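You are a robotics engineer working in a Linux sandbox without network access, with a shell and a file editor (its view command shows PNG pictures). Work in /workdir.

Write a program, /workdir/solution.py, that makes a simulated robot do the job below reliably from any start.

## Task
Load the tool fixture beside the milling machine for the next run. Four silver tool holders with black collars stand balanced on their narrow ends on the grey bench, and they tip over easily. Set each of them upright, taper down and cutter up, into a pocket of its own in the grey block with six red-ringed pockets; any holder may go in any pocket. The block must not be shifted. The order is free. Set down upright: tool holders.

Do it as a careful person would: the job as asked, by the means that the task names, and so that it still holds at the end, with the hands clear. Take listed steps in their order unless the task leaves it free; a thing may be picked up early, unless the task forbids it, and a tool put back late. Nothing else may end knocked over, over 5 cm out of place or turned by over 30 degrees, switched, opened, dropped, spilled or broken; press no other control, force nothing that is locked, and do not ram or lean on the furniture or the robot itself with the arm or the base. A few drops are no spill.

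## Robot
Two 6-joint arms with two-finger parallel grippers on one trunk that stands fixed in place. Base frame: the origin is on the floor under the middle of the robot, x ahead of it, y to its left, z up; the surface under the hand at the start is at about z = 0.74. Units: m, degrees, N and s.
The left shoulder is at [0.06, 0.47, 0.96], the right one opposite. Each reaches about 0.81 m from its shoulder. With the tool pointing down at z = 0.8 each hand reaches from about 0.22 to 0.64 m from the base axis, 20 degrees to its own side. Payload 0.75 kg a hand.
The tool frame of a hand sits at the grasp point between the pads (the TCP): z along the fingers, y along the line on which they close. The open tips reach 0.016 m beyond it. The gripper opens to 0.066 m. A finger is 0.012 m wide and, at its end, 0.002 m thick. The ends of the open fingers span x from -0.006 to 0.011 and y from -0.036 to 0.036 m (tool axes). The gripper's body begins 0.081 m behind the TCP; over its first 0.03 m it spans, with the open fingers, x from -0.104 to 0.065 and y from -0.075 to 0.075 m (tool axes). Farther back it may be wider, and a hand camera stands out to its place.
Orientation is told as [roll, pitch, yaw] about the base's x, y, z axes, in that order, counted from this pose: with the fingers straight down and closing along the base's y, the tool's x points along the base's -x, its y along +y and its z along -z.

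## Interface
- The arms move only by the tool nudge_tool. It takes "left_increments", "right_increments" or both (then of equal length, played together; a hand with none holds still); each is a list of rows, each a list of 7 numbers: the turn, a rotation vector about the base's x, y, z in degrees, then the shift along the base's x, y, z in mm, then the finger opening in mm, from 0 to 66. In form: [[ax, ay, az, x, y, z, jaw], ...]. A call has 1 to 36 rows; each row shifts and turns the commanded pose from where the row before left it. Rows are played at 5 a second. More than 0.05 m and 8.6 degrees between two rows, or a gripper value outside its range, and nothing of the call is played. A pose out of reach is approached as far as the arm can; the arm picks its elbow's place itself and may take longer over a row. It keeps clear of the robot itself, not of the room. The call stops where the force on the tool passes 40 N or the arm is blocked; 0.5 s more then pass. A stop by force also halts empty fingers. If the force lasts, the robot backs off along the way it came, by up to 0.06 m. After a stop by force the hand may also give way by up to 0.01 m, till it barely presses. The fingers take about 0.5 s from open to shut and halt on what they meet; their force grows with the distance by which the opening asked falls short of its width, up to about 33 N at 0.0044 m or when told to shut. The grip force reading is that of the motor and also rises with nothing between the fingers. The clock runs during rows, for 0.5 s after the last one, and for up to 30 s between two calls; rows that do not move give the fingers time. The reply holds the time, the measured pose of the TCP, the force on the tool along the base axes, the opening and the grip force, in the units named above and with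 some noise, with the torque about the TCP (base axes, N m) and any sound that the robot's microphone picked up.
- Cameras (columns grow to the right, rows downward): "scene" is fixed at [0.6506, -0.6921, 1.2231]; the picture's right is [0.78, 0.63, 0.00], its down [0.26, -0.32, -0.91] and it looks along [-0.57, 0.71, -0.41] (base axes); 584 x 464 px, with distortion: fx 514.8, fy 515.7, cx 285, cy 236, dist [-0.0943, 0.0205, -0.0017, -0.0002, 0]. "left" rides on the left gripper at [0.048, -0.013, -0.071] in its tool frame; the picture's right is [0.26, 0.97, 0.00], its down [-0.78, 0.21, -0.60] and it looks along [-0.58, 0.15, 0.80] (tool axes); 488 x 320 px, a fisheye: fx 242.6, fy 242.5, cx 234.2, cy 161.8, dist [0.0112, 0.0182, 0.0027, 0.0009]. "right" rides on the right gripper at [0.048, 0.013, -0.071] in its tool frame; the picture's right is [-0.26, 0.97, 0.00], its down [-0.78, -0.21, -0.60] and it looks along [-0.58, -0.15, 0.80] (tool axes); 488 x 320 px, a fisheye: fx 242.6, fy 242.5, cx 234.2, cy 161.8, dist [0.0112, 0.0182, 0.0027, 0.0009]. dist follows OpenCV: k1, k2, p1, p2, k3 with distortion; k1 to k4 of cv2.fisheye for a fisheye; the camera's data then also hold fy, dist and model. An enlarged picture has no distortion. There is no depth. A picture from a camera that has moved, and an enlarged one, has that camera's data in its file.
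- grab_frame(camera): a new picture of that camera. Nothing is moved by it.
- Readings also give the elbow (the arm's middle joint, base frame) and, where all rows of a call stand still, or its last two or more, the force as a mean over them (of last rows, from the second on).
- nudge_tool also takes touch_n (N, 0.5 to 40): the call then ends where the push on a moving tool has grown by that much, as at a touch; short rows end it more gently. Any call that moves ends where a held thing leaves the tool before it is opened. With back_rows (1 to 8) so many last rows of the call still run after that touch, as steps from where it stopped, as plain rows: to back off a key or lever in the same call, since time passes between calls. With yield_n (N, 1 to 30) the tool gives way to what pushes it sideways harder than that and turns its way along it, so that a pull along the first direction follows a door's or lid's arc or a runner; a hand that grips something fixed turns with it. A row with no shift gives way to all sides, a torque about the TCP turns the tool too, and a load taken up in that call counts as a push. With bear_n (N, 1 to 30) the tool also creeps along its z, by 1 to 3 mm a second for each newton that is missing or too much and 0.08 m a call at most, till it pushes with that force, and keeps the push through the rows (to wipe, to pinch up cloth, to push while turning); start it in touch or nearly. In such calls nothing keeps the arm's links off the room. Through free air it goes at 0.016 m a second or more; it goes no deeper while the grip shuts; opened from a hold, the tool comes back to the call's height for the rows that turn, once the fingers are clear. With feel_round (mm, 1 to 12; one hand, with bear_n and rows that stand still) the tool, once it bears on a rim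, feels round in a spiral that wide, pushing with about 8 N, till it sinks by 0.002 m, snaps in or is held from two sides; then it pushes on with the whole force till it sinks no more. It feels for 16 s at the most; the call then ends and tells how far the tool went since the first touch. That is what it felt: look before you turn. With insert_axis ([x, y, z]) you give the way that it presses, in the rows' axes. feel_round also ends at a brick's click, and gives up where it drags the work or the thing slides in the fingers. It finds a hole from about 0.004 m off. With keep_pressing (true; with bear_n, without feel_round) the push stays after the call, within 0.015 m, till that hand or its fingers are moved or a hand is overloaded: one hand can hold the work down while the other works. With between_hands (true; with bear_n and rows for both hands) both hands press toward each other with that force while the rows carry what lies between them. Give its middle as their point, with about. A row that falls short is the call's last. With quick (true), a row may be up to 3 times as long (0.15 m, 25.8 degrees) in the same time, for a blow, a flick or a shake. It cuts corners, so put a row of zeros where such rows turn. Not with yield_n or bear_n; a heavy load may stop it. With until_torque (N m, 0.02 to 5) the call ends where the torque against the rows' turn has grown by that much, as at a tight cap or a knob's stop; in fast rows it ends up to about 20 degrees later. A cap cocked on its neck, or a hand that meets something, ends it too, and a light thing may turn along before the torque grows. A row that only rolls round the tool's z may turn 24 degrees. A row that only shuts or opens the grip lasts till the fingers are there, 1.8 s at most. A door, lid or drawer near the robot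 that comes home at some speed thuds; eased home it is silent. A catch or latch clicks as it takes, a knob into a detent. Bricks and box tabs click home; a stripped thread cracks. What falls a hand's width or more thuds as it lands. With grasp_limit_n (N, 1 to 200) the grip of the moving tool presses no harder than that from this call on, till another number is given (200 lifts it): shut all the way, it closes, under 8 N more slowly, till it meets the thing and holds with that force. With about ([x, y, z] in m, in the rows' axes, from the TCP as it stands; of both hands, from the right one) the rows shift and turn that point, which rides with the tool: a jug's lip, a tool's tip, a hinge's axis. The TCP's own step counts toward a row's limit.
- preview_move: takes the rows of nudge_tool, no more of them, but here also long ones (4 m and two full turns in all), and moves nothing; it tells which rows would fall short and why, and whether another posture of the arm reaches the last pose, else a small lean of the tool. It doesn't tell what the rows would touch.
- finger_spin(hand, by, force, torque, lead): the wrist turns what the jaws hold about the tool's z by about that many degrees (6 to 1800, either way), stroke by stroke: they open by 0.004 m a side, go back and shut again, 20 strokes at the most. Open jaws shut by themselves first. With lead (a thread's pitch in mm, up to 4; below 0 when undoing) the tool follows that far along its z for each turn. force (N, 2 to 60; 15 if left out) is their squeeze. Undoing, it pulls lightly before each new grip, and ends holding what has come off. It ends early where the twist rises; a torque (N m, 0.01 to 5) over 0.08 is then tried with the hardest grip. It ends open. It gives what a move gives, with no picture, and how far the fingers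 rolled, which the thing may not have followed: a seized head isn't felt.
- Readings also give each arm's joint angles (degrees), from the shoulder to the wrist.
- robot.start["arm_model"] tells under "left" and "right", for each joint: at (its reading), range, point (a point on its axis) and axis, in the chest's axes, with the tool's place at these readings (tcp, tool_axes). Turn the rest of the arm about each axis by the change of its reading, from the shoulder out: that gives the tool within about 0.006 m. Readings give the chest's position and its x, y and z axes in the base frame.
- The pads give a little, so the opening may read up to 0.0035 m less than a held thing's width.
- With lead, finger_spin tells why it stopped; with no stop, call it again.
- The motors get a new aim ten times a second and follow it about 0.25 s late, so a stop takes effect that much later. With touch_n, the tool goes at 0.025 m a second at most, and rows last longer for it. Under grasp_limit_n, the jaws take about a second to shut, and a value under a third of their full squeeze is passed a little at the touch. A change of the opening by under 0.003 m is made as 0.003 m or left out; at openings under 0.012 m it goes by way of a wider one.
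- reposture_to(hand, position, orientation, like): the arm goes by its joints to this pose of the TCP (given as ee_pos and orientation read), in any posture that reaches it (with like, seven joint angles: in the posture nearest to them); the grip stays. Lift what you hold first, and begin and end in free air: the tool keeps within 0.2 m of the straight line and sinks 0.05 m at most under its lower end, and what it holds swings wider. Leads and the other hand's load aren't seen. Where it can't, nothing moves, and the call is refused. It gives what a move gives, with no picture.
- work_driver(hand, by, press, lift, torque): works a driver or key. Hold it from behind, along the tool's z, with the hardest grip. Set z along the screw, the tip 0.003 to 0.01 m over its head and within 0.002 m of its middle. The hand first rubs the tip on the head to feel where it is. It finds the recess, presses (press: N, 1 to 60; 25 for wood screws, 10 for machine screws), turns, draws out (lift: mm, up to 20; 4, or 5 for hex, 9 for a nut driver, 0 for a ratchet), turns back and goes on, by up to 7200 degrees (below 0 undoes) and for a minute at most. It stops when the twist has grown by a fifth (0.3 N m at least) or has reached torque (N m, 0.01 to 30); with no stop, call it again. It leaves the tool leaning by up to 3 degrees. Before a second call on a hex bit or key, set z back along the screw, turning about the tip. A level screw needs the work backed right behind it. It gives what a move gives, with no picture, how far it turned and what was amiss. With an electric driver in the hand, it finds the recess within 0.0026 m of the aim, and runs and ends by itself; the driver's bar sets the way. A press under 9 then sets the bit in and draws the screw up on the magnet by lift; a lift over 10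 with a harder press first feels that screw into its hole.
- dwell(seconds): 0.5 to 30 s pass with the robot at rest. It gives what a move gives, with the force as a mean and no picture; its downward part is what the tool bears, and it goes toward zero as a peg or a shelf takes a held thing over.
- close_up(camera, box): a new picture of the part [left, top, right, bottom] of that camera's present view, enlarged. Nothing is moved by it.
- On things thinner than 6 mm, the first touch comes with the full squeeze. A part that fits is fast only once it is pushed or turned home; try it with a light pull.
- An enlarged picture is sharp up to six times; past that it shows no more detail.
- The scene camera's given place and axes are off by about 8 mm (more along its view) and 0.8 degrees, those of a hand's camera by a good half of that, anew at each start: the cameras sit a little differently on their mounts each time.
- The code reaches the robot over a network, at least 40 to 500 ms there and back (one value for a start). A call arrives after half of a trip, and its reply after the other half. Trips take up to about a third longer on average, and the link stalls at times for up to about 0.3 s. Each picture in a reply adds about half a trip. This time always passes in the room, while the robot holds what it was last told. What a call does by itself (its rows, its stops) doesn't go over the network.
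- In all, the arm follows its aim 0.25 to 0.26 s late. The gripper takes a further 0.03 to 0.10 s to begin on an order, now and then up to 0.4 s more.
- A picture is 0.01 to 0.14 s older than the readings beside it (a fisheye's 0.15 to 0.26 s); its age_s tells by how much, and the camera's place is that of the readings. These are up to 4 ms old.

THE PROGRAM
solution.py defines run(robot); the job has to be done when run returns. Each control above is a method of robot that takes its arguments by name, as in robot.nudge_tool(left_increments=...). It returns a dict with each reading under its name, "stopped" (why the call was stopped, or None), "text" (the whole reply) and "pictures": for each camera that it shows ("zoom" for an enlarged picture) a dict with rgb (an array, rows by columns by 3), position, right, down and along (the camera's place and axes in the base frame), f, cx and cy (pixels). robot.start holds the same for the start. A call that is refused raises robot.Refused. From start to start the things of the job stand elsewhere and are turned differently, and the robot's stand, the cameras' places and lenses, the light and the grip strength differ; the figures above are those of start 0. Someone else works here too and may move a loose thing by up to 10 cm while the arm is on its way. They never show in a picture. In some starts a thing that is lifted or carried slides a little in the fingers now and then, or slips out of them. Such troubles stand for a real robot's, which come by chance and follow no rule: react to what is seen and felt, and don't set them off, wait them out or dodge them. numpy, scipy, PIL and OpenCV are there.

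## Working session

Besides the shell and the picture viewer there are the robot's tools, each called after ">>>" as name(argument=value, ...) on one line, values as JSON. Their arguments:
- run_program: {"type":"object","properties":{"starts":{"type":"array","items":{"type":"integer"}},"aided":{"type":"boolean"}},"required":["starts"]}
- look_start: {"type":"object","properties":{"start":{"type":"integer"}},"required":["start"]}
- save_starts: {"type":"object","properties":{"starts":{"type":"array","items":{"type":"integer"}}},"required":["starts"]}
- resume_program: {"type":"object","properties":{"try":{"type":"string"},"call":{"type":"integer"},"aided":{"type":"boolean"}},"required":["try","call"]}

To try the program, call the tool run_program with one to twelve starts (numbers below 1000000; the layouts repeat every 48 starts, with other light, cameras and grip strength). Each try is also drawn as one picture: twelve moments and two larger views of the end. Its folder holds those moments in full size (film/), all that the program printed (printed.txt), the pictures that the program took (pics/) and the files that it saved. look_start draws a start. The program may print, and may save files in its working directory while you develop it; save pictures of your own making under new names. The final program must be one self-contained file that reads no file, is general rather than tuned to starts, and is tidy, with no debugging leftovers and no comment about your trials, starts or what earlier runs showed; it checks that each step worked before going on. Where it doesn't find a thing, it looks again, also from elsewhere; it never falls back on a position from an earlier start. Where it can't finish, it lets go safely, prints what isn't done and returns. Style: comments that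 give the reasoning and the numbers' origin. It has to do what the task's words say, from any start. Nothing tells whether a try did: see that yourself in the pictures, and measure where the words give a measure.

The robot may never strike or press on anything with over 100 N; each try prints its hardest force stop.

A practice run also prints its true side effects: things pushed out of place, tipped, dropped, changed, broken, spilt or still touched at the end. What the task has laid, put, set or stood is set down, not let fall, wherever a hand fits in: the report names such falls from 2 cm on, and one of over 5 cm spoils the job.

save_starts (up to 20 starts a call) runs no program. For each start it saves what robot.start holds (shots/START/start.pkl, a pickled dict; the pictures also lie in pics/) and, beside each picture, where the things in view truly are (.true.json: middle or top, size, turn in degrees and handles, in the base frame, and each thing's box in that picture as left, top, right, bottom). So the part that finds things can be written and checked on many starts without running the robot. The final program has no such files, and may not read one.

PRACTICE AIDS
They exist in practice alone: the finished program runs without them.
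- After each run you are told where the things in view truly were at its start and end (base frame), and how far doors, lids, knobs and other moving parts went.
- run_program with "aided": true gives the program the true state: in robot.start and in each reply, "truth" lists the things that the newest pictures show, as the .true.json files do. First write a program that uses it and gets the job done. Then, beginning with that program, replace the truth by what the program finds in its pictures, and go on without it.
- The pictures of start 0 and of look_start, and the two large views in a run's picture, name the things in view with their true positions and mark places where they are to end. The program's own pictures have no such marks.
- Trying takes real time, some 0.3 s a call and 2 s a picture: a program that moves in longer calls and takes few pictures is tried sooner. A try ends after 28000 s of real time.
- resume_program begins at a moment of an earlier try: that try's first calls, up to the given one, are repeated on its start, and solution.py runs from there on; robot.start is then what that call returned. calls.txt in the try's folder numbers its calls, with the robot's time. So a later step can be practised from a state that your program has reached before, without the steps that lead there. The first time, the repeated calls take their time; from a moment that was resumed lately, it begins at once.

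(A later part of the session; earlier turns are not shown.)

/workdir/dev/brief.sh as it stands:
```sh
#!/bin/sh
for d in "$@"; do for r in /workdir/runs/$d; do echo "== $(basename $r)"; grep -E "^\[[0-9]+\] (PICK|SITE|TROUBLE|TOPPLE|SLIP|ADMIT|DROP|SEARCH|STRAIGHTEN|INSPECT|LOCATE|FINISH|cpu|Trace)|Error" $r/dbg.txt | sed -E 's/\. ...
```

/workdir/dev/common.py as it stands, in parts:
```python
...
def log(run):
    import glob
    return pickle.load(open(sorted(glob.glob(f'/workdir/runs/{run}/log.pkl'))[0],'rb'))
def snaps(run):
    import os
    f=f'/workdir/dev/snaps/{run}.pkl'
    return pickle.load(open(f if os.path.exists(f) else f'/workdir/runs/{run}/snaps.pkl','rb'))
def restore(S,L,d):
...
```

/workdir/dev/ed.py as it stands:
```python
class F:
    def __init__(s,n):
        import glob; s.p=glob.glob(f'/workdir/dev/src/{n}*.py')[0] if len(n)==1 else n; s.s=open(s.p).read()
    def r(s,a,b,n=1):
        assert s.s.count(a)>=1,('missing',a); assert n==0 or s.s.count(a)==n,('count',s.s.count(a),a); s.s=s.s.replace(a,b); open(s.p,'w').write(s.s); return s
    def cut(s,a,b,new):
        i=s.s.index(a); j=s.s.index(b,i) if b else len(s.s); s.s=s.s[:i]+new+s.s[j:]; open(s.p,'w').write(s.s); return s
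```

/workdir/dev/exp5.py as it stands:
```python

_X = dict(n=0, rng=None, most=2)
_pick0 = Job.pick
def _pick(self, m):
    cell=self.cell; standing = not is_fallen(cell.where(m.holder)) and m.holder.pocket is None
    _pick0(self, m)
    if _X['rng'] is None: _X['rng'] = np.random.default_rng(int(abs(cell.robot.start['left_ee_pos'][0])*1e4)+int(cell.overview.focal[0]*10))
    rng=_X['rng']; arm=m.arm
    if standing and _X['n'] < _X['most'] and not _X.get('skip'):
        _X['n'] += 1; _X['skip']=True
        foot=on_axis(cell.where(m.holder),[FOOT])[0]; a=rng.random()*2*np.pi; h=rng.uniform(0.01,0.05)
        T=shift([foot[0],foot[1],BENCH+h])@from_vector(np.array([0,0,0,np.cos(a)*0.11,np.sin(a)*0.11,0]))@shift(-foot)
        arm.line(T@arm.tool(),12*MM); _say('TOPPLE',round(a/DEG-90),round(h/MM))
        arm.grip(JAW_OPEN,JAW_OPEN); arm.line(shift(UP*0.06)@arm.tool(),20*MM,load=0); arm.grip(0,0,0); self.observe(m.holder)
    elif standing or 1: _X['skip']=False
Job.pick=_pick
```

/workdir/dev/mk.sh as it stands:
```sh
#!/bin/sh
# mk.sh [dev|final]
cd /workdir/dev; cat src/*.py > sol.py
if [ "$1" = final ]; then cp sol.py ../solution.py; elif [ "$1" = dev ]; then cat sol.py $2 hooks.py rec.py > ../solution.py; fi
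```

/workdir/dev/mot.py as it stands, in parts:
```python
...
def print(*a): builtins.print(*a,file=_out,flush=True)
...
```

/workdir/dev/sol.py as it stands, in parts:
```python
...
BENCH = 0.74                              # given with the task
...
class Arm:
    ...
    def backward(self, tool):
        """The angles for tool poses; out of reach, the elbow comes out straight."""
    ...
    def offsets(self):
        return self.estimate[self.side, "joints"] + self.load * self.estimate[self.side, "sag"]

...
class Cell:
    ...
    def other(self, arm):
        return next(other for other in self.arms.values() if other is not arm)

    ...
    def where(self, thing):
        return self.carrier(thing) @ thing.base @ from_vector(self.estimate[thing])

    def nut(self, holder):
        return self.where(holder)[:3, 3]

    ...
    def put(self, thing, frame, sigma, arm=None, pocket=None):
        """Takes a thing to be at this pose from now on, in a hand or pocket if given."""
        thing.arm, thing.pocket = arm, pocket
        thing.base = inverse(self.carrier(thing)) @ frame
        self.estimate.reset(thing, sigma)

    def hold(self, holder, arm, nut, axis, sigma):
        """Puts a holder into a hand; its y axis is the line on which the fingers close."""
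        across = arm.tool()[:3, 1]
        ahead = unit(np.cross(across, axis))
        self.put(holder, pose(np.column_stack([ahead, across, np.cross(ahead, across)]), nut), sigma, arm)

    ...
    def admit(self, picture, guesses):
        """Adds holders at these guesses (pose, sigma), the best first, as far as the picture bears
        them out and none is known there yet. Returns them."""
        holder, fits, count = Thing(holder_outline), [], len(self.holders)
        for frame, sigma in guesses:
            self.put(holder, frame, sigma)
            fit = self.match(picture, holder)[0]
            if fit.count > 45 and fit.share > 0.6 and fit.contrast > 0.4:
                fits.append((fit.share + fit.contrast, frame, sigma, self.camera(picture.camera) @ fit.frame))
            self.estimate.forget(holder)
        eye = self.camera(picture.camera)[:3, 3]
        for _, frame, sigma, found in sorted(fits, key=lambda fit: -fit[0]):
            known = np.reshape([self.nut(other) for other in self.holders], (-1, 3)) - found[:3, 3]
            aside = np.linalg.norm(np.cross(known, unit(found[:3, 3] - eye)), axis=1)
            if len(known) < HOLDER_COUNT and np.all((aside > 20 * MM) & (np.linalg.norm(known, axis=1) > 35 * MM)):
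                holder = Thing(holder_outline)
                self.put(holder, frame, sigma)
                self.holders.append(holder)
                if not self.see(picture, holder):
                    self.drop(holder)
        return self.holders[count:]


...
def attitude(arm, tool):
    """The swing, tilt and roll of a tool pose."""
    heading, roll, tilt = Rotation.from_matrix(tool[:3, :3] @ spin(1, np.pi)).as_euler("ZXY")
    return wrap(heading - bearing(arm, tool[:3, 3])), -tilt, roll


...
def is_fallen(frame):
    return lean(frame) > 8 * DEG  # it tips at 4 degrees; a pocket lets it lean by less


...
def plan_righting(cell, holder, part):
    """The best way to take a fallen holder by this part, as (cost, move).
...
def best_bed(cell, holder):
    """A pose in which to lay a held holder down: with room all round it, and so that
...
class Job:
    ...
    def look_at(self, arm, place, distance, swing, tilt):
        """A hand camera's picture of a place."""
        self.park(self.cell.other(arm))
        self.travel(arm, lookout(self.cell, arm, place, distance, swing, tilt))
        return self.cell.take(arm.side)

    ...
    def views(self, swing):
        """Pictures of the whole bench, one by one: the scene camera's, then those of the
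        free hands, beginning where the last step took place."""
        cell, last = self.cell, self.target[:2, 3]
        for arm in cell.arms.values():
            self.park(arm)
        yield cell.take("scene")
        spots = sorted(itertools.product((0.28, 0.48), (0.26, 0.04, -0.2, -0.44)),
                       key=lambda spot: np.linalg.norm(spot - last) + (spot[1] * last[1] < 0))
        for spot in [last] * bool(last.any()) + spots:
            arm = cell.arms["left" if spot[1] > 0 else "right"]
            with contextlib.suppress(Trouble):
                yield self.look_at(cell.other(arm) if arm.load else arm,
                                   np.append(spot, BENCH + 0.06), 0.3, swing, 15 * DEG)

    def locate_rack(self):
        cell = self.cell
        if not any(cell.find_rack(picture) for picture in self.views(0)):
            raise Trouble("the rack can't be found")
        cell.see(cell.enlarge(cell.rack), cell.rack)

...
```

View /workdir/dev/a.png

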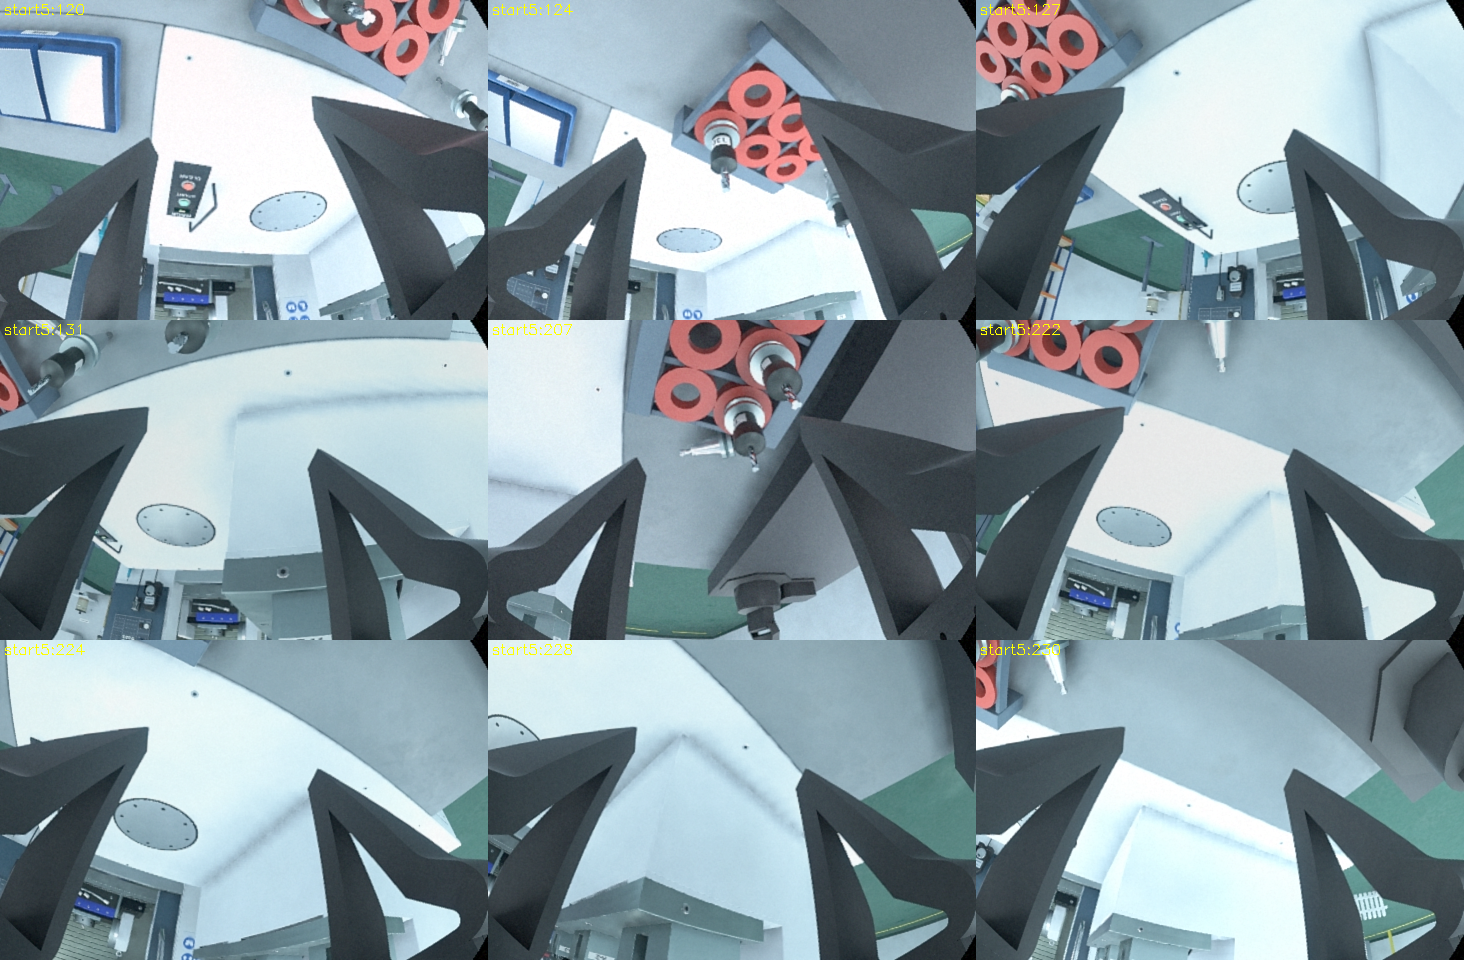

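```bash
cd /workdir/dev; export OMP_NUM_THREADS=1 OPENBLAS_NUM_THREADS=1; python3 - <<'E'
from ed import F
F('e').r("            if fit.count > 45 and fit.share > 0.6 and fit.contrast > 0.4:","            black_edges = fit.rows[:, 9].sum()\n            if fit.count > 45 and black_edges > 25 and fit.share > 0.6 and fit.contrast > 0.4:")
F('g').cut("        spots = sorted(","    def locate_rack",'''        # A hand camera's view begins just before the spot and reaches far beyond it.
        spots = itertools.product((0.21, 0.38), (0.3, 0.14, 0.02, -0.12, -0.3, -0.46))
        for spot in sorted(spots, key=lambda spot: np.linalg.norm(spot - last) + (spot[1] * last[1] < 0)):
            arm = cell.arms["left" if spot[1] > 0 else "right"]
            with contextlib.suppress(Trouble):
                yield self.look_at(cell.other(arm) if arm.load else arm,
                                   np.append(spot, BENCH + 0.03), 0.32, swing, 0)

''')
E
./mk.sh dev exp5.py; (python3 v9.py 012_start5 012_start10 & python3 v9.py 012_start3 012_start8; wait) | sed 's/\[[0-9]*\]MISS //g'
cat > p2.py <<'E'
from common import *; import sol as S, sys, time
np.set_printoptions(precision=0,suppress=True)
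for a in sys.argv[1:]:
    run,call=a.split(':'); L=log(run); d=[d for d in snaps(run) if d['call']<=int(call)][-1]; c,p,t=restore(S,L,d)
    for h in c.holders:
        if h.pocket is None and S.is_fallen(c.where(h)):
            for part in (S.NUT,S.FLANGE):
                t0=time.time(); cost,m=S.plan_righting(c,h,part)
                print(run,c.nut(h)*1000,c.where(h)[:3,2]*100,part,round(cost,1),m and (m.arm.side,np.array(S.attitude(m.arm,m.grip))/S.DEG,m.opening),round(time.time()-t0,1))
            if m:
                arm=m.arm; arm.angles=arm.backward(m.grip)-arm.offsets(); fr=c.where(h); c.hold(h,arm,fr[:3,3],fr[:3,2],S.SEATED); t0=time.time(); b=S.best_bed(c,h); print('  bed',b[:3,3]*1000,b[:3,2]*100,round(time.time()-t0,1)); c.put(h,b,S.SEATED); print('  then',S.plan_righting(c,h,S.NUT)[0])
E
python3 p2.py 012_start3:300 012_start3:198 012_start8:258 012_start10:184
```

```text
012_start3 [46]+0.86/0.88/5 [133]+0.81/0.82/10 +0.78/0.76/6 +0.61/0.64/10 [135]+0.78/0.80/6 MISS MISS [137]+0.82/0.84/11 MISS [139]+0.82/0.90/6 MISS MISS [141]+0.80/0.90/11 +0.69/0.83/3 MISS [146]+0.83/0.50/12 [153]+0.76/0.90/10 [200]+0.87/0.90/5 MISS [254]+0.79/0.54/5 [294]+0.84/0.79/7 [298]+0.85/0.85/7 [300]+0.87/0.84/4  10.1
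012_start8 [46]+0.75/0.67/5 [48]+0.77/0.82/4 [79]+0.64/0.60/5 [91]+0.79/0.80/3 [93]+0.80/0.86/3 [109]+0.82/0.68/1 [183]+0.62/0.76/3  7.4
012_start5 [46]+0.82/0.84/10 [48]+0.79/0.86/9 [107]+0.69/0.55/9 [120]PHANTOM0.66/0.86/30 MISS [129]+0.75/0.67/3 [167]+0.69/0.71/3 [216]+0.70/0.73/4  8.2
012_start10 [48]+0.79/0.86/4 [140]+0.87/0.89/4 +0.84/0.82/2 [142]+0.84/0.86/5 +0.81/0.83/4  8.5
012_start3 [198. 120. 758.] [-82.  57.   0.] 0.0 inf None 0.7
012_start3 [198. 120. 758.] [-82.  57.   0.] -0.042 17.4 ('left', array([ 30., -26.,  -0.]), np.float64(0.066)) 0.8
  bed [399. 322. 763.] [ -1. 100.   0.] 1.3
  then 2.0893256250837378
012_start3 [428. -13. 764.] [ 36. -93.  -0.] 0.0 22.0 ('right', array([-119.,  -42.,  -16.]), np.float64(0.041)) 0.7
012_start3 [428. -13. 764.] [ 36. -93.  -0.] -0.042 13.5 ('left', array([163., -34.,   8.]), np.float64(0.066)) 0.9
  bed [399. 322. 763.] [ -1. 100.   0.] 0.9
  then 2.089580909704312
012_start8 [632. 194. 753.] [ 87. -42. -25.] 0.0 inf None 0.7
012_start8 [632. 194. 753.] [ 87. -42. -25.] -0.042 inf None 0.7
012_start10 [416. 224. 758.] [ 58.  80. -14.] 0.0 inf None 0.8
012_start10 [416. 224. 758.] [ 58.  80. -14.] -0.042 14.6 ('left', array([94., 22.,  0.]), np.float64(0.066)) 1.0
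  bed [372. 307. 763.] [76. 65.  0.] 1.4
  then 4.059222983784876
```

>>> run_program(starts=[3,5,10,0,2,7], aided=true)

```text
start 3: the program ran to its end; ended at 800 s after 267 calls; force stops 0; side effects: holder tipped; holder is still touched; holder was dropped, not set down; picture: runs/013_start3/film.png
truly, at the start (base frame, m): tool holder middle [0.385, 0.095, 0.821], turned -36.0 degrees; tool holder rack middle [0.305, -0.154, 0.775], turned 14.0 degrees; tool holder middle [0.341, -0.34, 0.821], turned -119.0 degrees; tool holder middle [0.225, 0.11, 0.821], turned 154.0 degrees; tool holder middle [0.343, 0.296, 0.821], turned -117.0 degrees; aluminium blank middle [0.6, -0.503, 0.758], turned -90.0 degrees; vice jaw middle [0.404, -0.73, 0.806], slid to 0.0 (shut 0.0, open 0.008); vice screw middle [0.428, -0.73, 0.789], turned to -0.0 degrees (shut 0.0, open -720.0); parts tray middle [0.6, -0.56, 0.751], turned -90.0 degrees; aluminium blank middle [0.6, -0.615, 0.758], turned -89.0 degrees; fixture pallet middle [0.37, -0.73, 0.774], turned -90.0 degrees
truly, at the end (base frame, m): tool holder middle [0.288, -0.23, 0.825], turned 121.0 degrees; tool holder rack middle [0.305, -0.154, 0.775], turned 14.0 degrees; tool holder middle [0.189, -0.343, 0.752], turned 59.0 degrees; tool holder middle [0.339, -0.145, 0.825], turned -167.0 degrees; tool holder middle [0.254, -0.095, 0.825], turned -86.0 degrees; vice jaw middle [0.404, -0.73, 0.806], slid to 0.0 (shut 0.0, open 0.008); vice screw middle [0.428, -0.73, 0.789], turned to -0.0 degrees (shut 0.0, open -720.0); fixture pallet middle [0.37, -0.73, 0.774], turned -90.0 degrees
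truly, parts that move: vice jaw slides from 0 (shut) to 8 (open) mm: 0 at the start, 0 to 0 on the way, 0 at the end; vice screw turns from 0 (shut) to -720 (open) degrees: -0 at the start, -0 to -0 on the way, -0 at the end; rack clear button slides from 0 (shut) to 3 (open) mm: -0 at the start, -0 to -0 on the way, -0 at the end
Going on in another way: a holder has slipped out of the fingers.
Going on in another way: a holder has slipped out of the fingers.
Going on in another way: a holder isn't where it was.
Not done: 1 of the 4 holders aren't in a pocket.

start 5: the program ran to its end; ended at 507 s after 284 calls; force stops 0; side effects: none; picture: runs/013_start5/film.png
truly, at the start (base frame, m): tool holder middle [0.369, 0.129, 0.821], turned 96.0 degrees; tool holder rack middle [0.316, -0.115, 0.775], turned -4.0 degrees; tool holder middle [0.322, -0.325, 0.821], turned -77.0 degrees; tool holder middle [0.247, 0.172, 0.821], turned 19.0 degrees; tool holder middle [0.382, 0.268, 0.821], turned 112.0 degrees
truly, at the end (base frame, m): tool holder middle [0.287, -0.043, 0.825], turned 87.0 degrees; tool holder rack middle [0.316, -0.115, 0.775], turned -4.0 degrees; tool holder middle [0.346, -0.187, 0.825], turned -35.0 degrees; tool holder middle [0.356, -0.048, 0.825], turned -36.0 degrees; tool holder middle [0.282, -0.113, 0.825], turned 114.0 degrees; vice jaw middle [0.354, -0.68, 0.806], slid to 0.0 (shut 0.0, open 0.008); fixture pallet middle [0.594, 0.589, 1.309], turned -90.0 degrees; vice screw middle [0.377, -0.68, 0.789], turned to -0.0 degrees (shut 0.0, open -720.0); fixture pallet middle [0.32, -0.68, 0.774], turned -90.0 degrees; aluminium blank middle [0.594, 0.589, 1.351], turned -90.0 degrees; aluminium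 blank middle [0.55, -0.453, 0.758], turned -91.0 degrees; vice screw middle [0.652, 0.589, 1.323], turned to -633.0 degrees (shut 0.0, open -720.0); aluminium blank middle [0.55, -0.565, 0.758], turned -89.0 degrees; parts tray middle [0.55, -0.51, 0.751], turned -90.0 degrees
truly, parts that move: vice screw turns from 0 (shut) to -720 (open) degrees: -633 at the start, -633 to -0 on the way, -633 at the end; vice jaw slides from 0 (shut) to 8 (open) mm: 0 at the start, 0 to 0 on the way, 0 at the end; vice screw turns from 0 (shut) to -720 (open) degrees: -0 at the start, -0 to -0 on the way, -0 at the end; vice screw turns from 0 (shut) to -720 (open) degrees: -633 at the start, -633 to -633 on the way, -633 at the end; rack clear button slides from 0 (shut) to 3 (open) mm: -0 at the start, -0 to -0 on the way, -0 at the end; rack count button slides from 0 (shut) to 3 (open) mm: -0 at the start, -0 to -0 on the way, -0 at the end
Going on in another way: a holder has slipped out of the fingers.
Going on in another way: a holder has slipped out of the fingers.
All holders sit upright in their pockets.

start 10: the program ran to its end; ended at 1109 s after 407 calls; force stops 0; side effects: holder tipped; holder was dropped, not set down; picture: runs/013_start10/film.png
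truly, at the start (base frame, m): tool holder middle [0.447, 0.21, 0.821], turned -138.0 degrees; tool holder rack middle [0.386, -0.106, 0.775], turned -73.0 degrees; tool holder middle [0.347, -0.3, 0.821], turned -53.0 degrees; tool holder middle [0.245, 0.177, 0.821], turned 54.0 degrees; tool holder middle [0.321, 0.096, 0.821], turned 161.0 degrees
truly, at the end (base frame, m): tool holder middle [0.766, 0.083, 0.763], turned 177.0 degrees; tool holder rack middle [0.386, -0.106, 0.775], turned -73.0 degrees; tool holder middle [0.396, -0.14, 0.825], turned -39.0 degrees; tool holder middle [0.309, -0.093, 0.825], turned 8.0 degrees; tool holder middle [0.443, -0.052, 0.825], turned 88.0 degrees; vice jaw middle [0.404, -0.73, 0.806], slid to 0.0 (shut 0.0, open 0.008); vice screw middle [0.427, -0.73, 0.789], turned to -0.0 degrees (shut 0.0, open -720.0); fixture pallet middle [0.37, -0.73, 0.774], turned -90.0 degrees
truly, parts that move: vice jaw slides from 0 (shut) to 8 (open) mm: 0 at the start, 0 to 0 on the way, 0 at the end; vice screw turns from 0 (shut) to -720 (open) degrees: -0 at the start, -0 to -0 on the way, -0 at the end; rack clear button slides from 0 (shut) to 3 (open) mm: -0 at the start, -0 to -0 on the way, -0 at the end
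Going on in another way: a holder has slipped out of the fingers.
Going on in another way: the left arm was stopped: stopped in row 7 (left hand): the held thing left the tool; the commanded pose is now the measured one.
Going on in another way: the left arm was stopped: stopped in row 7 (left hand): the held thing left the tool; the commanded pose is now the measured one.
Going on in another way: a holder has slipped out of the fingers.
Going on in another way: the left arm was stopped: stopped in row 13 (left hand): the held thing left the tool; the commanded pose is now the measured one.
Going on in another way: a holder has slipped out of the fingers.
Going on in another way: a holder has slipped out of the fingers.
Going on in another way: the left arm was stopped: stopped in row 6 (left hand): the held thing left the tool; the commanded pose is now the measured one.
Going on in another way: a holder has slipped out of the fingers.
Going on in another way: a holder isn't where it was.
Not done: 1 of the 4 holders aren't in a pocket.

start 0: the program ran to its end; ended at 623 s after 319 calls; force stops 37, the hardest at 40 N; side effects: holder tipped; holder tipped; holder was dropped, not set down; picture: runs/013_start0/film.png
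truly, at the start (base frame, m): tool holder middle [0.419, 0.099, 0.821], turned 9.0 degrees; tool holder rack middle [0.353, -0.118, 0.775], turned 14.0 degrees; tool holder middle [0.269, -0.371, 0.821], turned 172.0 degrees; tool holder middle [0.219, 0.098, 0.821], turned -167.0 degrees; tool holder middle [0.347, 0.209, 0.821], turned -126.0 degrees
truly, at the end (base frame, m): tool holder middle [0.484, 0.156, 0.763], turned -22.0 degrees; tool holder rack middle [0.353, -0.118, 0.775], turned 14.0 degrees; tool holder middle [0.21, -0.617, 0.763], turned 44.0 degrees; tool holder middle [0.303, -0.059, 0.825], turned 106.0 degrees; tool holder middle [0.348, 0.209, 0.821], turned -125.0 degrees; vice jaw middle [0.354, -0.73, 0.806], slid to 0.0 (shut 0.0, open 0.008); aluminium blank middle [0.55, -0.503, 0.758], turned -91.0 degrees; vice screw middle [0.377, -0.73, 0.789], turned to -0.0 degrees (shut 0.0, open -720.0); fixture pallet middle [0.32, -0.73, 0.774], turned -90.0 degrees
truly, parts that move: vice jaw slides from 0 (shut) to 8 (open) mm: 0 at the start, 0 to 0 on the way, 0 at the end; vice screw turns from 0 (shut) to -720 (open) degrees: -0 at the start, -0 to -0 on the way, -0 at the end
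imit at 40 N (the readings are from after the stop); the commanded pose is now the measured one.
Going on in another way: the right arm was stopped: stopped in row 5 (right hand): the force on the tool passed its limit at 40 N (the readings are from after the stop); the commanded pose is now the measured one.
Going on in another way: the right arm was stopped: stopped in row 4 (right hand): the force on the tool passed its limit at 40 N (the readings are from after the stop); the commanded pose is now the measured one.
Going on in another way: the right arm was stopped: stopped in row 5 (right hand): the force on the tool passed its limit at 40 N (the readings are from after the stop); the commanded pose is now the measured one.
Going on in another way: the right arm was stopped: stopped in row 5 (right hand): the force on the tool passed its limit at 40 N (the readings are from after the stop); the commanded pose is now the measured one.
Going on in another way: the right arm was stopped: stopped in row 5 (right hand): the force on the tool passed its limit at 40 N (the readings are from after the stop); the commanded pose is now the measured one.
Going on in another way: the right arm was stopped: stopped in row 4 (right hand): the force on the tool passed its limit at 40 N (the readings are from after the stop); the commanded pose is now the measured one.
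Going on in another way: the right arm was stopped: stopped in row 4 (right hand): the force on the tool passed its limit at 40 N (the readings are from after the stop); the commanded pose is now the measured one.
Going on in another way: the right arm was stopped: stopped in row 5 (right hand): the force on the tool passed its limit at 40 N (the readings are from after the stop); the commanded pose is now the measured one.
Going on in another way: the right arm was stopped: stopped in row 5 (right hand): the force on the tool passed its limit at 40 N (the readings are from after the stop); the commanded pose is now the measured one.
Going on in another way: the right arm was stopped: stopped in row 4 (right hand): the force on the tool passed its limit at 40 N (the readings are from after the stop); the commanded pose is now the measured one.
Going on in another way: the right arm was stopped: stopped in row 4 (right hand): the force on the tool passed its limit at 40 N (the readings are from after the stop); the commanded pose is now the measured one.
Not done: 3 of the 4 holders aren't in a pocket.

start 2: the program ran to its end; ended at 563 s after 264 calls; force stops 0; side effects: holder tipped; holder tipped; picture: runs/013_start2/film.png
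truly, at the start (base frame, m): tool holder middle [0.451, 0.216, 0.821], turned 0.0 degrees; tool holder rack middle [0.38, -0.13, 0.775], turned 0.0 degrees; tool holder middle [0.403, -0.282, 0.821], turned 166.0 degrees; tool holder middle [0.226, 0.032, 0.821], turned -6.0 degrees; tool holder middle [0.367, 0.13, 0.821], turned -147.0 degrees
truly, at the end (base frame, m): tool holder middle [0.345, -0.06, 0.825], turned 30.0 degrees; tool holder rack middle [0.38, -0.13, 0.775], turned 0.0 degrees; tool holder middle [0.248, -0.527, 0.763], turned -96.0 degrees; tool holder middle [0.415, -0.2, 0.825], turned -30.0 degrees; tool holder middle [0.277, 0.048, 0.763], turned -17.0 degrees; vice jaw middle [0.404, -0.73, 0.806], slid to 0.0 (shut 0.0, open 0.008); vice screw middle [0.427, -0.73, 0.789], turned to -0.0 degrees (shut 0.0, open -720.0); fixture pallet middle [0.37, -0.73, 0.774], turned -90.0 degrees
truly, parts that move: vice jaw slides from 0 (shut) to 8 (open) mm: 0 at the start, 0 to 0 on the way, 0 at the end; vice screw turns from 0 (shut) to -720 (open) degrees: -0 at the start, -0 to -0 on the way, -0 at the end; rack clear button slides from 0 (shut) to 3 (open) mm: -0 at the start, -0 to -0 on the way, -0 at the end
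e.
Going on in another way: the right arm reaches no place for its holder.
Going on in another way: the right arm reaches no place for its holder.
Going on in another way: the right arm reaches no place for its holder.
Going on in another way: the right arm reaches no place for its holder.
Going on in another way: the right arm reaches no place for its holder.
Going on in another way: the right arm reaches no place for its holder.
Going on in another way: the right arm reaches no place for its holder.
Going on in another way: the right arm reaches no place for its holder.
Going on in another way: the right arm reaches no place for its holder.
Going on in another way: the right arm reaches no place for its holder.
Going on in another way: the right arm reaches no place for its holder.
Going on in another way: the right arm reaches no place for its holder.
Going on in another way: the right arm reaches no place for its holder.
Going on in another way: the right arm reaches no place for its holder.
Going on in another way: the right arm reaches no place for its holder.
Going on in another way: the right arm reaches no place for its holder.
Going on in another way: the right arm reaches no place for its holder.
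Going on in another way: the right arm reaches no place for its holder.
Going on in another way: the right arm reaches no place for its holder.
Going on in another way: the right arm reaches no place for its holder.
Going on in another way: the right arm reaches no place for its holder.
Going on in another way: the right arm reaches no place for its holder.
Going on in another way: the right arm reaches no place for its holder.
Going on in another way: the right arm reaches no place for its holder.
Going on in another way: the right arm reaches no place for its holder.
Going on in another way: the right arm reaches no place for its holder.
Going on in another way: the right arm reaches no place for its holder.
Going on in another way: the right arm reaches no place for its holder.
Going on in another way: the right arm reaches no place for its holder.
Going on in another way: the right arm reaches no place for its holder.
Going on in another way: the right arm reaches no place for its holder.
Going on in another way: the right arm reaches no place for its holder.
Going on in another way: the right arm reaches no place for its holder.
Going on in another way: the right arm reaches no place for its holder.
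Not done: 2 of the 4 holders aren't in a pocket.

start 7: the program ran to its end; ended at 753 s after 465 calls; force stops 32, the hardest at 40 N; side effects: holder tipped; holder was dropped, not set down; picture: runs/013_start7/film.png
truly, at the start (base frame, m): tool holder middle [0.457, 0.137, 0.821], turned -166.0 degrees; tool holder rack middle [0.387, -0.144, 0.775], turned 86.0 degrees; tool holder middle [0.423, -0.366, 0.821], turned -60.0 degrees; tool holder middle [0.419, 0.065, 0.821], turned -3.0 degrees; tool holder middle [0.237, 0.119, 0.821], turned -64.0 degrees
truly, at the end (base frame, m): tool holder middle [0.402, 0.221, 0.763], turned 165.0 degrees; tool holder rack middle [0.387, -0.144, 0.775], turned 86.0 degrees; tool holder middle [0.385, -0.179, 0.825], turned 107.0 degrees; tool holder middle [0.319, -0.105, 0.825], turned 93.0 degrees; tool holder middle [0.459, -0.113, 0.825], turned -115.0 degrees
truly, parts that move: rack clear button slides from 0 (shut) to 3 (open) mm: -0 at the start, -0 to -0 on the way, -0 at the end; vice screw turns from 0 (shut) to -720 (open) degrees: -0 at the start, -0 to -0 on the way, -0 at the end; vice jaw slides from 0 (shut) to 8 (open) mm: 0 at the start, 0 to 0 on the way, 0 at the end
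imit at 40 N (the readings are from after the stop); the commanded pose is now the measured one.
Going on in another way: the right arm was stopped: stopped in row 5 (right hand): the force on the tool passed its limit at 40 N (the readings are from after the stop); the commanded pose is now the measured one.
Going on in another way: the right arm was stopped: stopped in row 5 (right hand): the force on the tool passed its limit at 40 N (the readings are from after the stop); the commanded pose is now the measured one.
Going on in another way: the right arm was stopped: stopped in row 5 (right hand): the force on the tool passed its limit at 40 N (the readings are from after the stop); the commanded pose is now the measured one.
Going on in another way: the right arm was stopped: stopped in row 5 (right hand): the force on the tool passed its limit at 40 N (the readings are from after the stop); the commanded pose is now the measured one.
Going on in another way: the right arm was stopped: stopped in row 5 (right hand): the force on the tool passed its limit at 40 N (the readings are from after the stop); the commanded pose is now the measured one.
Going on in another way: the right arm was stopped: stopped in row 5 (right hand): the force on the tool passed its limit at 40 N (the readings are from after the stop); the commanded pose is now the measured one.
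Going on in another way: the right arm was stopped: stopped in row 5 (right hand): the force on the tool passed its limit at 40 N (the readings are from after the stop); the commanded pose is now the measured one.
Going on in another way: the right arm was stopped: stopped in row 4 (right hand): the force on the tool passed its limit at 40 N (the readings are from after the stop); the commanded pose is now the measured one.
Going on in another way: the right arm was stopped: stopped in row 5 (right hand): the force on the tool passed its limit at 40 N (the readings are from after the stop); the commanded pose is now the measured one.
Going on in another way: the right arm was stopped: stopped in row 5 (right hand): the force on the tool passed its limit at 40 N (the readings are from after the stop); the commanded pose is now the measured one.
Going on in another way: the right arm was stopped: stopped in row 5 (right hand): the force on the tool passed its limit at 40 N (the readings are from after the stop); the commanded pose is now the measured one.
Not done: 1 of the 4 holders aren't in a pocket.
```

```bash
cd /workdir/dev; ./brief.sh '013*' | sed 's/the commanded[^;]*//g; s/array//g; s/the [a-z]* arm was stopped: stopped in row//g; s/ open / o/g; s/\[[0-9]*\] DROP[^;]*;\(\[[0-9]*\]\) TROUBLE a holder has slipped out of the fingers/\1LOST/g'
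```

```text
== 013_start0
[19] PICK h1 right [-39 34 -0 ] o66 at [217 100 858] lean 0;[37] TOPPLE 165 37;[40]LOST;[42] SEARCH;[46] ADMIT [287 293 763] lean 90
[46] PICK h3 left [141 -34 8] o52 at [287 293 763] lean 90;[64] SITE (([303 , -58.3, 863]), 2, -85) OTHER
[83] PICK h0 right [0 12 0] o66 at [269 -371 859] lean 0;[101] TOPPLE 193 35;[104]LOST;[106] SEARCH
[133] PICK h1 right [-9 44 0 ] o66 at [420 100 859] lean 0;[149] TROUBLE  11 (right hand): the force on the tool passed its limit at 40 N (the readi;[152] SITE (([388.8, -109.3, 863]), 4, 88) OTHER;[153] TROUBLE  13 (right hand): the force on the tool passed its limit at 40 N (the readi;[156] SITE (([337.3, -193.9, 863]), 0, 85) OTHER;[160] TROUBLE  2 (right hand): the force on the tool passed its limit at 40 N (the readin;[163] SITE (([337.3, -193.9, 863]), 0, 5) OTHER;[167] TROUBLE  3 (right hand): the force on the tool passed its limit at 40 N (the readin;[170] SITE (([405.3, -177.3, 863]), 3, 70) OTHER;[171] TROUBLE  4 (right hand): the force on the tool passed its limit at 40 N (the readin;[174] SITE (([405.3, -177.3, 863]), 3, 0) OTHER;[178] TROUBLE  3 (right hand): the force on the tool passed its limit at 40 N (the readin;[181] SITE (([320.8, -125.8, 863]), 1, 103) OTHER;[182] TROUBLE  4 (right hand): the force on the tool passed its limit at 40 N (the readin;[185] SITE (([405.3, -177.3, 863]), 3, 120) OTHER;[186] TROUBLE  5 (right hand): the force on the tool passed its limit at 40 N (the readin;[189] SITE (([337.3, -193.9, 863]), 0, 135) OTHER;[190] TROUBLE  5 (right hand): the force on the tool passed its limit at 40 N (the readin;[193] SITE (([388.8, -109.3, 863]), 4, 128) OTHER;[194] TROUBLE  5 (right hand): the force on the tool passed its limit at 40 N (the readin;[197] SITE (([337.3, -193.9, 863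]), 0, -45) OTHER;[201] TROUBLE  3 (right hand): the force on the tool passed its limit at 40 N (the readin;[204] SITE (([372.2, -41.3, 863]), 5, 124) OTHER;[205] TROUBLE  5 (right hand): the force on the tool passed its limit at 40 N (the readin;[208] SITE (([405.3, -177.3, 863]), 3, -50) OTHER;[209] TROUBLE  5 (right hand): the force on the tool passed its limit at 40 N (the readin;[212] SITE (([320.8, -125.8, 863]), 1, 143) OTHER;[213] TROUBLE  4 (right hand): the force on the tool passed its limit at 40 N (the readin;[216] SITE (([320.8, -125.8, 863]), 1, 73) OTHER;[217] TROUBLE  4 (right hand): the force on the tool passed its limit at 40 N (the readin;[220] SITE (([337.3, -193.8, 863]), 0, 165) OTHER;[221] TROUBLE  4 (right hand): the force on the tool passed its limit at 40 N (the readin;[224] SITE (([320.8, -125.8, 863]), 1, 33) OTHER;[228] TROUBLE  4 (right hand): the force on the tool passed its limit at 40 N (the readin;[231] SITE (([337.3, -193.8, 863]), 0, 25) OTHER;[232] TROUBLE  4 (right hand): the force on the tool passed its limit at 40 N (the readin;[235] SITE (([405.3, -177.3, 863]), 3, 150) OTHER;[236] TROUBLE  5 (right hand): the force on the tool passed its limit at 40 N (the readin;[239] SITE (([405.3, -177.3, 863]), 3, 90) OTHER;[240] TROUBLE  4 (right hand): the force on the tool passed its limit at 40 N (the readin;[243] SITE (([405.3, -177.3, 863]), 3, -20) OTHER;[244] TROUBLE  5 (right hand): the force on the tool passed its limit at 40 N (the readin;[247] SITE (([337.3, -193.8, 863]), 0, 105) OTHER;[248] TROUBLE  4 (right hand): the force on the tool passed its limit at 40 N (the readin;[251] SITE (([388.8, -109.3, 863]), 4, 68) OTHER;[255] TROUBLE  4 (right hand): the force on the tool passed its limit at 40 N (the readin;[258] SITE (([405.4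, -177.3, 863]), 3, 20) OTHER;[259] TROUBLE  4 (right hand): the force on the tool passed its limit at 40 N (the readin;[262] SITE (([337.4, -193.8, 863]), 0, -15) OTHER;[263] TROUBLE  5 (right hand): the force on the tool passed its limit at 40 N (the readin;[266] SITE (([337.4, -193.8, 863]), 0, -75) OTHER;[267] TROUBLE  5 (right hand): the force on the tool passed its limit at 40 N (the readin;[270] SITE (([388.8, -109.3, 863]), 4, 148) OTHER;[271] TROUBLE  5 (right hand): the force on the tool passed its limit at 40 N (the readin;[274] SITE (([337.4, -193.8, 863]), 0, 65) OTHER;[275] TROUBLE  4 (right hand): the force on the tool passed its limit at 40 N (the readin;[278] SITE (([405.4, -177.3, 863]), 3, -80) OTHER;[279] TROUBLE  5 (right hand): the force on the tool passed its limit at 40 N (the readin;[282] SITE (([320.8, -125.8, 863]), 1, 173) OTHER;[283] TROUBLE  5 (right hand): the force on the tool passed its limit at 40 N (the readin;[286] SITE (([320.8, -125.8, 863]), 1, 123) OTHER;[287] TROUBLE  5 (right hand): the force on the tool passed its limit at 40 N (the readin;[290] SITE (([388.8, -109.3, 863]), 4, 108) OTHER;[294] TROUBLE  4 (right hand): the force on the tool passed its limit at 40 N (the readin;[297] SITE (([405.4, -177.3, 863]), 3, 60) OTHER;[298] TROUBLE  4 (right hand): the force on the tool passed its limit at 40 N (the readin;[301] SITE (([372.3, -41.2, 863]), 5, 134) OTHER;[302] TROUBLE  5 (right hand): the force on the tool passed its limit at 40 N (the readin;[305] SITE (([320.8, -125.8, 863]), 1, 83) OTHER;[306] TROUBLE  5 (right hand): the force on the tool passed its limit at 40 N (the readin;[309] SITE (([388.8, -109.3, 863]), 4, 8) OTHER;[310] TROUBLE  4 (right hand): the force on the tool passed its limit at 40 N (the readin;[313] SITE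 (([405.4, -177.3, 863]), 3, -40) OTHER;[314] TROUBLE  4 (right hand): the force on the tool passed its limit at 40 N (the readin;[314] FINISH;[315] DROP [441 49 891];[319] cpu 181 clock 623.0;
== 013_start10
[21] PICK h1 right [9 34 0 ] o66 at [321 92 859] lean 0;[36] TOPPLE 56 17;[39]LOST;[41] SEARCH;[45] ADMIT [408 220 764] lean 89
[45] PICK h1 left [39 44 0 ] o66 at [449 207 859] lean 0;[61] TROUBLE  7 (left hand): the held thing left the tool; ;[64] SITE (([443.1, -56.6, 863]), 2, -64) OTHER;[65] TROUBLE  7 (left hand): the held thing left the tool; ;[66]LOST;[68] SEARCH;[72] ADMIT [469 38 760] lean 90
[72] PICK h2 left [90 -26 -8 ] o52 at [408 219 763] lean 90;[85] TROUBLE  13 (left hand): the held thing left the tool; ;[86]LOST;[89] SEARCH;[91] DROP [468 38 761];[93] ADMIT [431 277 760] lean 90;[93] ADMIT [470 38 759] lean 91
[93] PICK h2 left [81 -2 0 ] o52 at [431 277 760] lean 90;[108] SITE (([340., 70., 859]), None, -115) OTHER
[130] PICK h2 right [19 34 0 ] o66 at [340 70 859] lean 0;[149] TOPPLE 3 22;[152]LOST;[154] SEARCH;[156] DROP [469 39 761];[160] ADMIT [403 25 897] lean 44;[164] DROP [403 25 897];[168] ADMIT [242 407 763] lean 89
[181] PICK h2 left [62 -34 0 ] o52 at [242 407 764] lean 90;[200] SITE (([400., 280., 859]), None, -49) OTHER
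[219] PICK h2 left [-39 44 0 ] o66 at [402 279 859 ] lean 0;[235] SITE (([442.2, -58.2, 863]), 2, -34) wanted
[259] PICK h0 right [0 12 0] o66 at [343 -305 858] lean 0;[275] SITE (([394.7, -145.3, 863]), 4, 44) wanted
[294] PICK h1 left [-39 34 -0 ] o66 at [246 172 860] lean 0;[297] ADMIT [566 -625 859] lean 0;[309] TROUBLE  6 (left hand): the held thing left the tool; ;[310]LOST
[313] PICK h2 right [0 24 0] o66 at [566 -625 859] lean 0;[316] DROP [566 -625 859];[316] TROUBLE a holder isn't where it was;[316] SEARCH;[318] ADMIT [244 179 858] lean 0
[343] PICK h2 left [39 34 0 ] o66 at [247 174 859] lean 0;[358] SITE (([307.7, -97.4, 863]), 0, -56) wanted;[377] INSPECT;[380] SEARCH;[403] ADMIT [478 -68 781] lean 97;[403] INSPECT;[406] FINISH;[407] cpu 486 clock 1109.0;
== 013_start2
[21] PICK h0 right [0 12 0] o66 at [397 -282 859] lean 0;[36] TOPPLE 129 18;[39]LOST;[42] SEARCH;[56] ADMIT [188 -517 764] lean 87
[56] PICK h2 right [-39 24 0 ] o66 at [221 33 859] lean 0;[71] SITE (([410.1, -200 , 863]), 3, 8) wanted
[89] PICK h0 left [39 34 0 ] o66 at [363 130 859] lean 0;[105] TOPPLE 257 25;[108]LOST;[110] SEARCH;[114] ADMIT [240 24 762] lean 90
[114] PICK h0 left [39 34 0 ] o66 at [446 216 859] lean 0;[126] TROUBLE  7 (left hand): the held thing left the tool; ;[129] SITE (([444.4, 214.7, 859 ]), None, 7) OTHER
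[142] PICK h0 left [-39 34 0 ] o66 at [445 214 858] lean 0;[157] SITE (([339.9, -59.7, 863]), 2, -42) wanted
[177] PICK h2 right [7 -34 0 ] o66 at [187 -517 764] lean 87;[192] TROUBLE the right arm reaches no place for its holder;[194] TROUBLE the right arm reaches no place for its holder;[196] TROUBLE the right arm reaches no place for its holder;[198] TROUBLE the right arm reaches no place for its holder;[200] TROUBLE the right arm reaches no place for its holder;[202] TROUBLE the right arm reaches no place for its holder;[204] TROUBLE the right arm reaches no place for its holder;[206] TROUBLE the right arm reaches no place for its holder;[208] TROUBLE the right arm reaches no place for its holder;[210] TROUBLE the right arm reaches no place for its holder;[212] TROUBLE the right arm reaches no place for its holder;[214] TROUBLE the right arm reaches no place for its holder;[216] TROUBLE the right arm reaches no place for its holder;[218] TROUBLE the right arm reaches no place for its holder;[220] TROUBLE the right arm reaches no place for its holder;[222] TROUBLE the right arm reaches no place for its holder;[224] TROUBLE the right arm reaches no place for its holder;[226] TROUBLE the right arm reaches no place for its holder;[228] TROUBLE the right arm reaches no place for its holder;[230] TROUBLE the right arm reaches no place for its holder;[232] TROUBLE the right arm reaches no place for its holder;[234] TROUBLE the right arm reaches no place for its holder;[236] TROUBLE the right arm reaches no place for its holder;[238] TROUBLE the right arm reaches no place for its holder;[240] TROUBLE the right arm reaches no place for its holder;[242] TROUBLE the right arm reaches no place for its holder;[244] TROUBLE the right arm reaches no place for its holder;[246] TROUBLE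 the right arm reaches no place for its holder;[248] TROUBLE the right arm reaches no place for its holder;[250] TROUBLE the right arm reaches no place for its holder;[252] TROUBLE the right arm reaches no place for its holder;[254] TROUBLE the right arm reaches no place for its holder;[256] TROUBLE the right arm reaches no place for its holder;[258] TROUBLE the right arm reaches no place for its holder;[258] FINISH;[259] DROP [205 -519 772];[264] cpu 178 clock 563.3;
== 013_start3
[19] PICK h1 right [19 44 0 ] o66 at [384 98 858] lean 0;[36] TOPPLE -73 44;[39]LOST;[41] SEARCH;[45] ADMIT [438 -35 760] lean 90
[45] PICK h1 right [-29 34 0 ] o66 at [221 112 859] lean 0;[63] SITE (([338.5, -142.1, 863]), 4, 90) wanted
[84] PICK h0 right [0 12 0] o66 at [342 -336 859] lean 0;[101] TOPPLE 146 26;[104]LOST;[106] SEARCH;[133] ADMIT [243 -2 868] lean 60
[133] PICK h3 left [146 -26 0] o52 at [243 -2 868] lean 60;[135] DROP [243 -2 868];[136] TROUBLE a holder isn't where it was;[137] SEARCH
[164] PICK h1 left [-49 34 0 ] o66 at [336 300 859] lean 0;[180] SITE (([253.7, -90.1, 863]), 2, -51) wanted
[201] PICK h2 right [-115 -34 -8 ] o41 at [439 -31 763] lean 90;[219] SITE (([289.4, -225.5, 864 ]), 0, 87) OTHER;[240] INSPECT;[242] SEARCH;[263] ADMIT [244 -125 759] lean 97;[263] INSPECT;[266] FINISH;[267] cpu 386 clock 799.8;
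== 013_start5
[21] PICK h0 right [0 12 0] o66 at [324 -319 859 ] lean 0;[36] TOPPLE 5 13;[39]LOST;[42] SEARCH;[46] ADMIT [474 -312 762] lean 90
[46] PICK h3 right [-17 -18 0] o52 at [474 -312 762] lean 90;[61] SITE (([349.4, -182.7, 862]), 3, 45) OTHER
[80] PICK h1 left [49 34 0 ] o66 at [243 178 859 ] lean 0;[96] TOPPLE 214 25;[99]LOST;[101] SEARCH;[105] ADMIT [240 22 760] lean 90
[105] PICK h1 left [-39 34 0 ] o66 at [379 273 859 ] lean 0;[120] SITE (([283.8, -108.7, 862]), 1, -69) wanted
[139] PICK h0 left [-29 24 0 ] o66 at [368 135 859 ] lean 0;[156] SITE (([288.4, -38.6, 862]), 2, -86) wanted
[176] PICK h3 left [114 -34 -8 ] o66 at [239 24 762] lean 90
[205] PICK h3 left [114 -34 0 ] o52 at [399 322 763 ] lean 90;[222] SITE (([400., 250., 859]), None, -53) OTHER
[242] PICK h3 left [29 52 0 ] o66 at [401 250 858] lean 0;[257] SITE (([358.1, -43 , 862]), 5, -110) wanted;[278] INSPECT;[281] INSPECT;[283] FINISH;[284] cpu 99 clock 506.6;
== 013_start7
[21] PICK h1 right [19 44 0 ] o66 at [418 66 858] lean 0;[40] TOPPLE 58 44;[43]LOST;[45] SEARCH;[47] DROP [456 139 859];[49] ADMIT [525 292 760] lean 90;[49] ADMIT [557 139 759] lean 90
[49] PICK h1 right [-9 34 0 ] o66 at [236 120 859] lean 0;[65] SITE (([460 , -112.5, 862]), 3, 12) wanted
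[84] PICK h0 right [0 12 0] o66 at [424 -364 858] lean 0;[100] TOPPLE -74 19;[103]LOST;[106] SEARCH;[110] ADMIT [390 -522 756] lean 98
[110] PICK h3 right [-93 -34 0 ] o52 at [390 -522 756] lean 98;[125] SITE (([385 , -177.7, 862]), 1, 52) OTHER
[144] PICK h2 left [-99 -26 8 ] o66 at [554 140 761] lean 90
[173] PICK h2 left [83 -34 0 ] o52 at [391 315 763 ] lean 90;[192] SITE (([280., 250., 859]), None, -5) OTHER
[211] PICK h2 left [-39 34 0 ] o66 at [282 248 859] lean 0;[228] SITE (([319.4, -103.9, 862]), 5, -66) wanted
[250] PICK h1 left [-87 -42 16 ] o55 at [522 290 762] lean 90
[280] PICK h1 left [83 -34 -8 ] o52 at [396 252 763 ] lean 90;[299] SITE (([340., 190., 859]), None, -5) OTHER
[319] PICK h1 right [19 60 0 ] o66 at [340 188 858] lean 0;[335] TROUBLE  11 (right hand): the force on the tool passed its limit at 40 N (the readi;[338] SITE (([314.8, -173.9, 862]), 2, 9) OTHER;[339] TROUBLE  12 (right hand): the force on the tool passed its limit at 40 N (the readi;[342] SITE (([454.5, -182.5, 862]), 0, 106) OTHER;[343] TROUBLE  15 (right hand): the force on the tool passed its limit at 40 N (the readi;[346] SITE (([314.8, -173.9, 862]), 2, 79) OTHER;[350] TROUBLE  3 (right hand): the force on the tool passed its limit at 40 N (the readin;[353] SITE (([314.7, -174 , 862]), 2, 19) OTHER;[357] TROUBLE  4 (right hand): the force on the tool passed its limit at 40 N (the readin;[360] SITE (([454.4, -182.5, 862 ]), 0, 96) OTHER;[361] TROUBLE  5 (right hand): the force on the tool passed its limit at 40 N (the readin;[364] SITE (([314.7, -174 , 862]), 2, 79) OTHER;[365] TROUBLE  5 (right hand): the force on the tool passed its limit at 40 N (the readin;[368] SITE (([454.4, -182.6, 862 ]), 0, 126) OTHER;[369] TROUBLE  5 (right hand): the force on the tool passed its limit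 at 40 N (the readin;[372] SITE (([314.6, -174 , 862]), 2, 29) OTHER;[373] TROUBLE  5 (right hand): the force on the tool passed its limit at 40 N (the readin;[376] SITE (([314.6, -174 , 862]), 2, -1) OTHER;[377] TROUBLE  4 (right hand): the force on the tool passed its limit at 40 N (the readin;[380] SITE (([314.6, -174 , 862]), 2, 69) OTHER;[381] TROUBLE  5 (right hand): the force on the tool passed its limit at 40 N (the readin;[384] SITE (([454.4, -182.6, 862 ]), 0, 136) OTHER;[385] TROUBLE  5 (right hand): the force on the tool passed its limit at 40 N (the readin;[388] SITE (([454.4, -182.6, 862 ]), 0, 96) OTHER;[389] TROUBLE  5 (right hand): the force on the tool passed its limit at 40 N (the readin;[392] SITE (([314.6, -174.1, 862]), 2, 79) OTHER;[393] TROUBLE  5 (right hand): the force on the tool passed its limit at 40 N (the readin;[396] SITE (([314.6, -174.1, 862]), 2, -1) OTHER;[397] TROUBLE  5 (right hand): the force on the tool passed its limit at 40 N (the readin;[400] SITE (([454.3, -182.6, 861]), 0, 136) OTHER;[401] TROUBLE  4 (right hand): the force on the tool passed its limit at 40 N (the readin;[404] SITE (([314.6, -174.1, 862]), 2, 29) OTHER;[405] TROUBLE  5 (right hand): the force on the tool passed its limit at 40 N (the readin;[408] SITE (([454.3, -182.6, 861]), 0, 96) OTHER;[409] TROUBLE  5 (right hand): the force on the tool passed its limit at 40 N (the readin;[412] SITE (([314.6, -174.1, 862]), 2, 69) OTHER;[413] TROUBLE  4 (right hand): the force on the tool passed its limit at 40 N (the readin;[416] SITE (([454.3, -182.6, 861]), 0, 136) OTHER;[417] TROUBLE  5 (right hand): the force on the tool passed its limit at 40 N (the readin;[420] SITE (([314.6, -174.1, 862]), 2, -1) OTHER;[421] TROUBLE  5 (right hand): the force on the tool passed its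 limit at 40 N (the readin;[424] SITE (([454.3, -182.6, 861]), 0, 96) OTHER;[425] TROUBLE  5 (right hand): the force on the tool passed its limit at 40 N (the readin;[428] SITE (([314.6, -174.1, 862]), 2, 29) OTHER;[429] TROUBLE  5 (right hand): the force on the tool passed its limit at 40 N (the readin;[432] SITE (([314.6, -174.1, 862]), 2, 79) OTHER;[433] TROUBLE  5 (right hand): the force on the tool passed its limit at 40 N (the readin;[436] SITE (([454.3, -182.6, 861]), 0, 136) OTHER;[437] TROUBLE  5 (right hand): the force on the tool passed its limit at 40 N (the readin;[440] SITE (([454.3, -182.6, 861]), 0, 96) OTHER;[441] TROUBLE  5 (right hand): the force on the tool passed its limit at 40 N (the readin;[444] SITE (([314.5, -174.1, 862]), 2, 29) OTHER;[445] TROUBLE  5 (right hand): the force on the tool passed its limit at 40 N (the readin;[448] SITE (([314.5, -174.1, 862]), 2, -1) OTHER;[449] TROUBLE  4 (right hand): the force on the tool passed its limit at 40 N (the readin;[452] SITE (([314.5, -174.1, 862]), 2, 69) OTHER;[453] TROUBLE  5 (right hand): the force on the tool passed its limit at 40 N (the readin;[456] SITE (([454.3, -182.7, 861]), 0, 136) OTHER;[457] TROUBLE  5 (right hand): the force on the tool passed its limit at 40 N (the readin;[460] SITE (([454.3, -182.7, 861]), 0, 96) OTHER;[461] TROUBLE  5 (right hand): the force on the tool passed its limit at 40 N (the readin;[461] FINISH;[462] TROUBLE  7 (right hand): the force on the tool passed its limit at 40 N (the readin;[462] DROP [386 159 980];[465] cpu 136 clock 752.5;
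```

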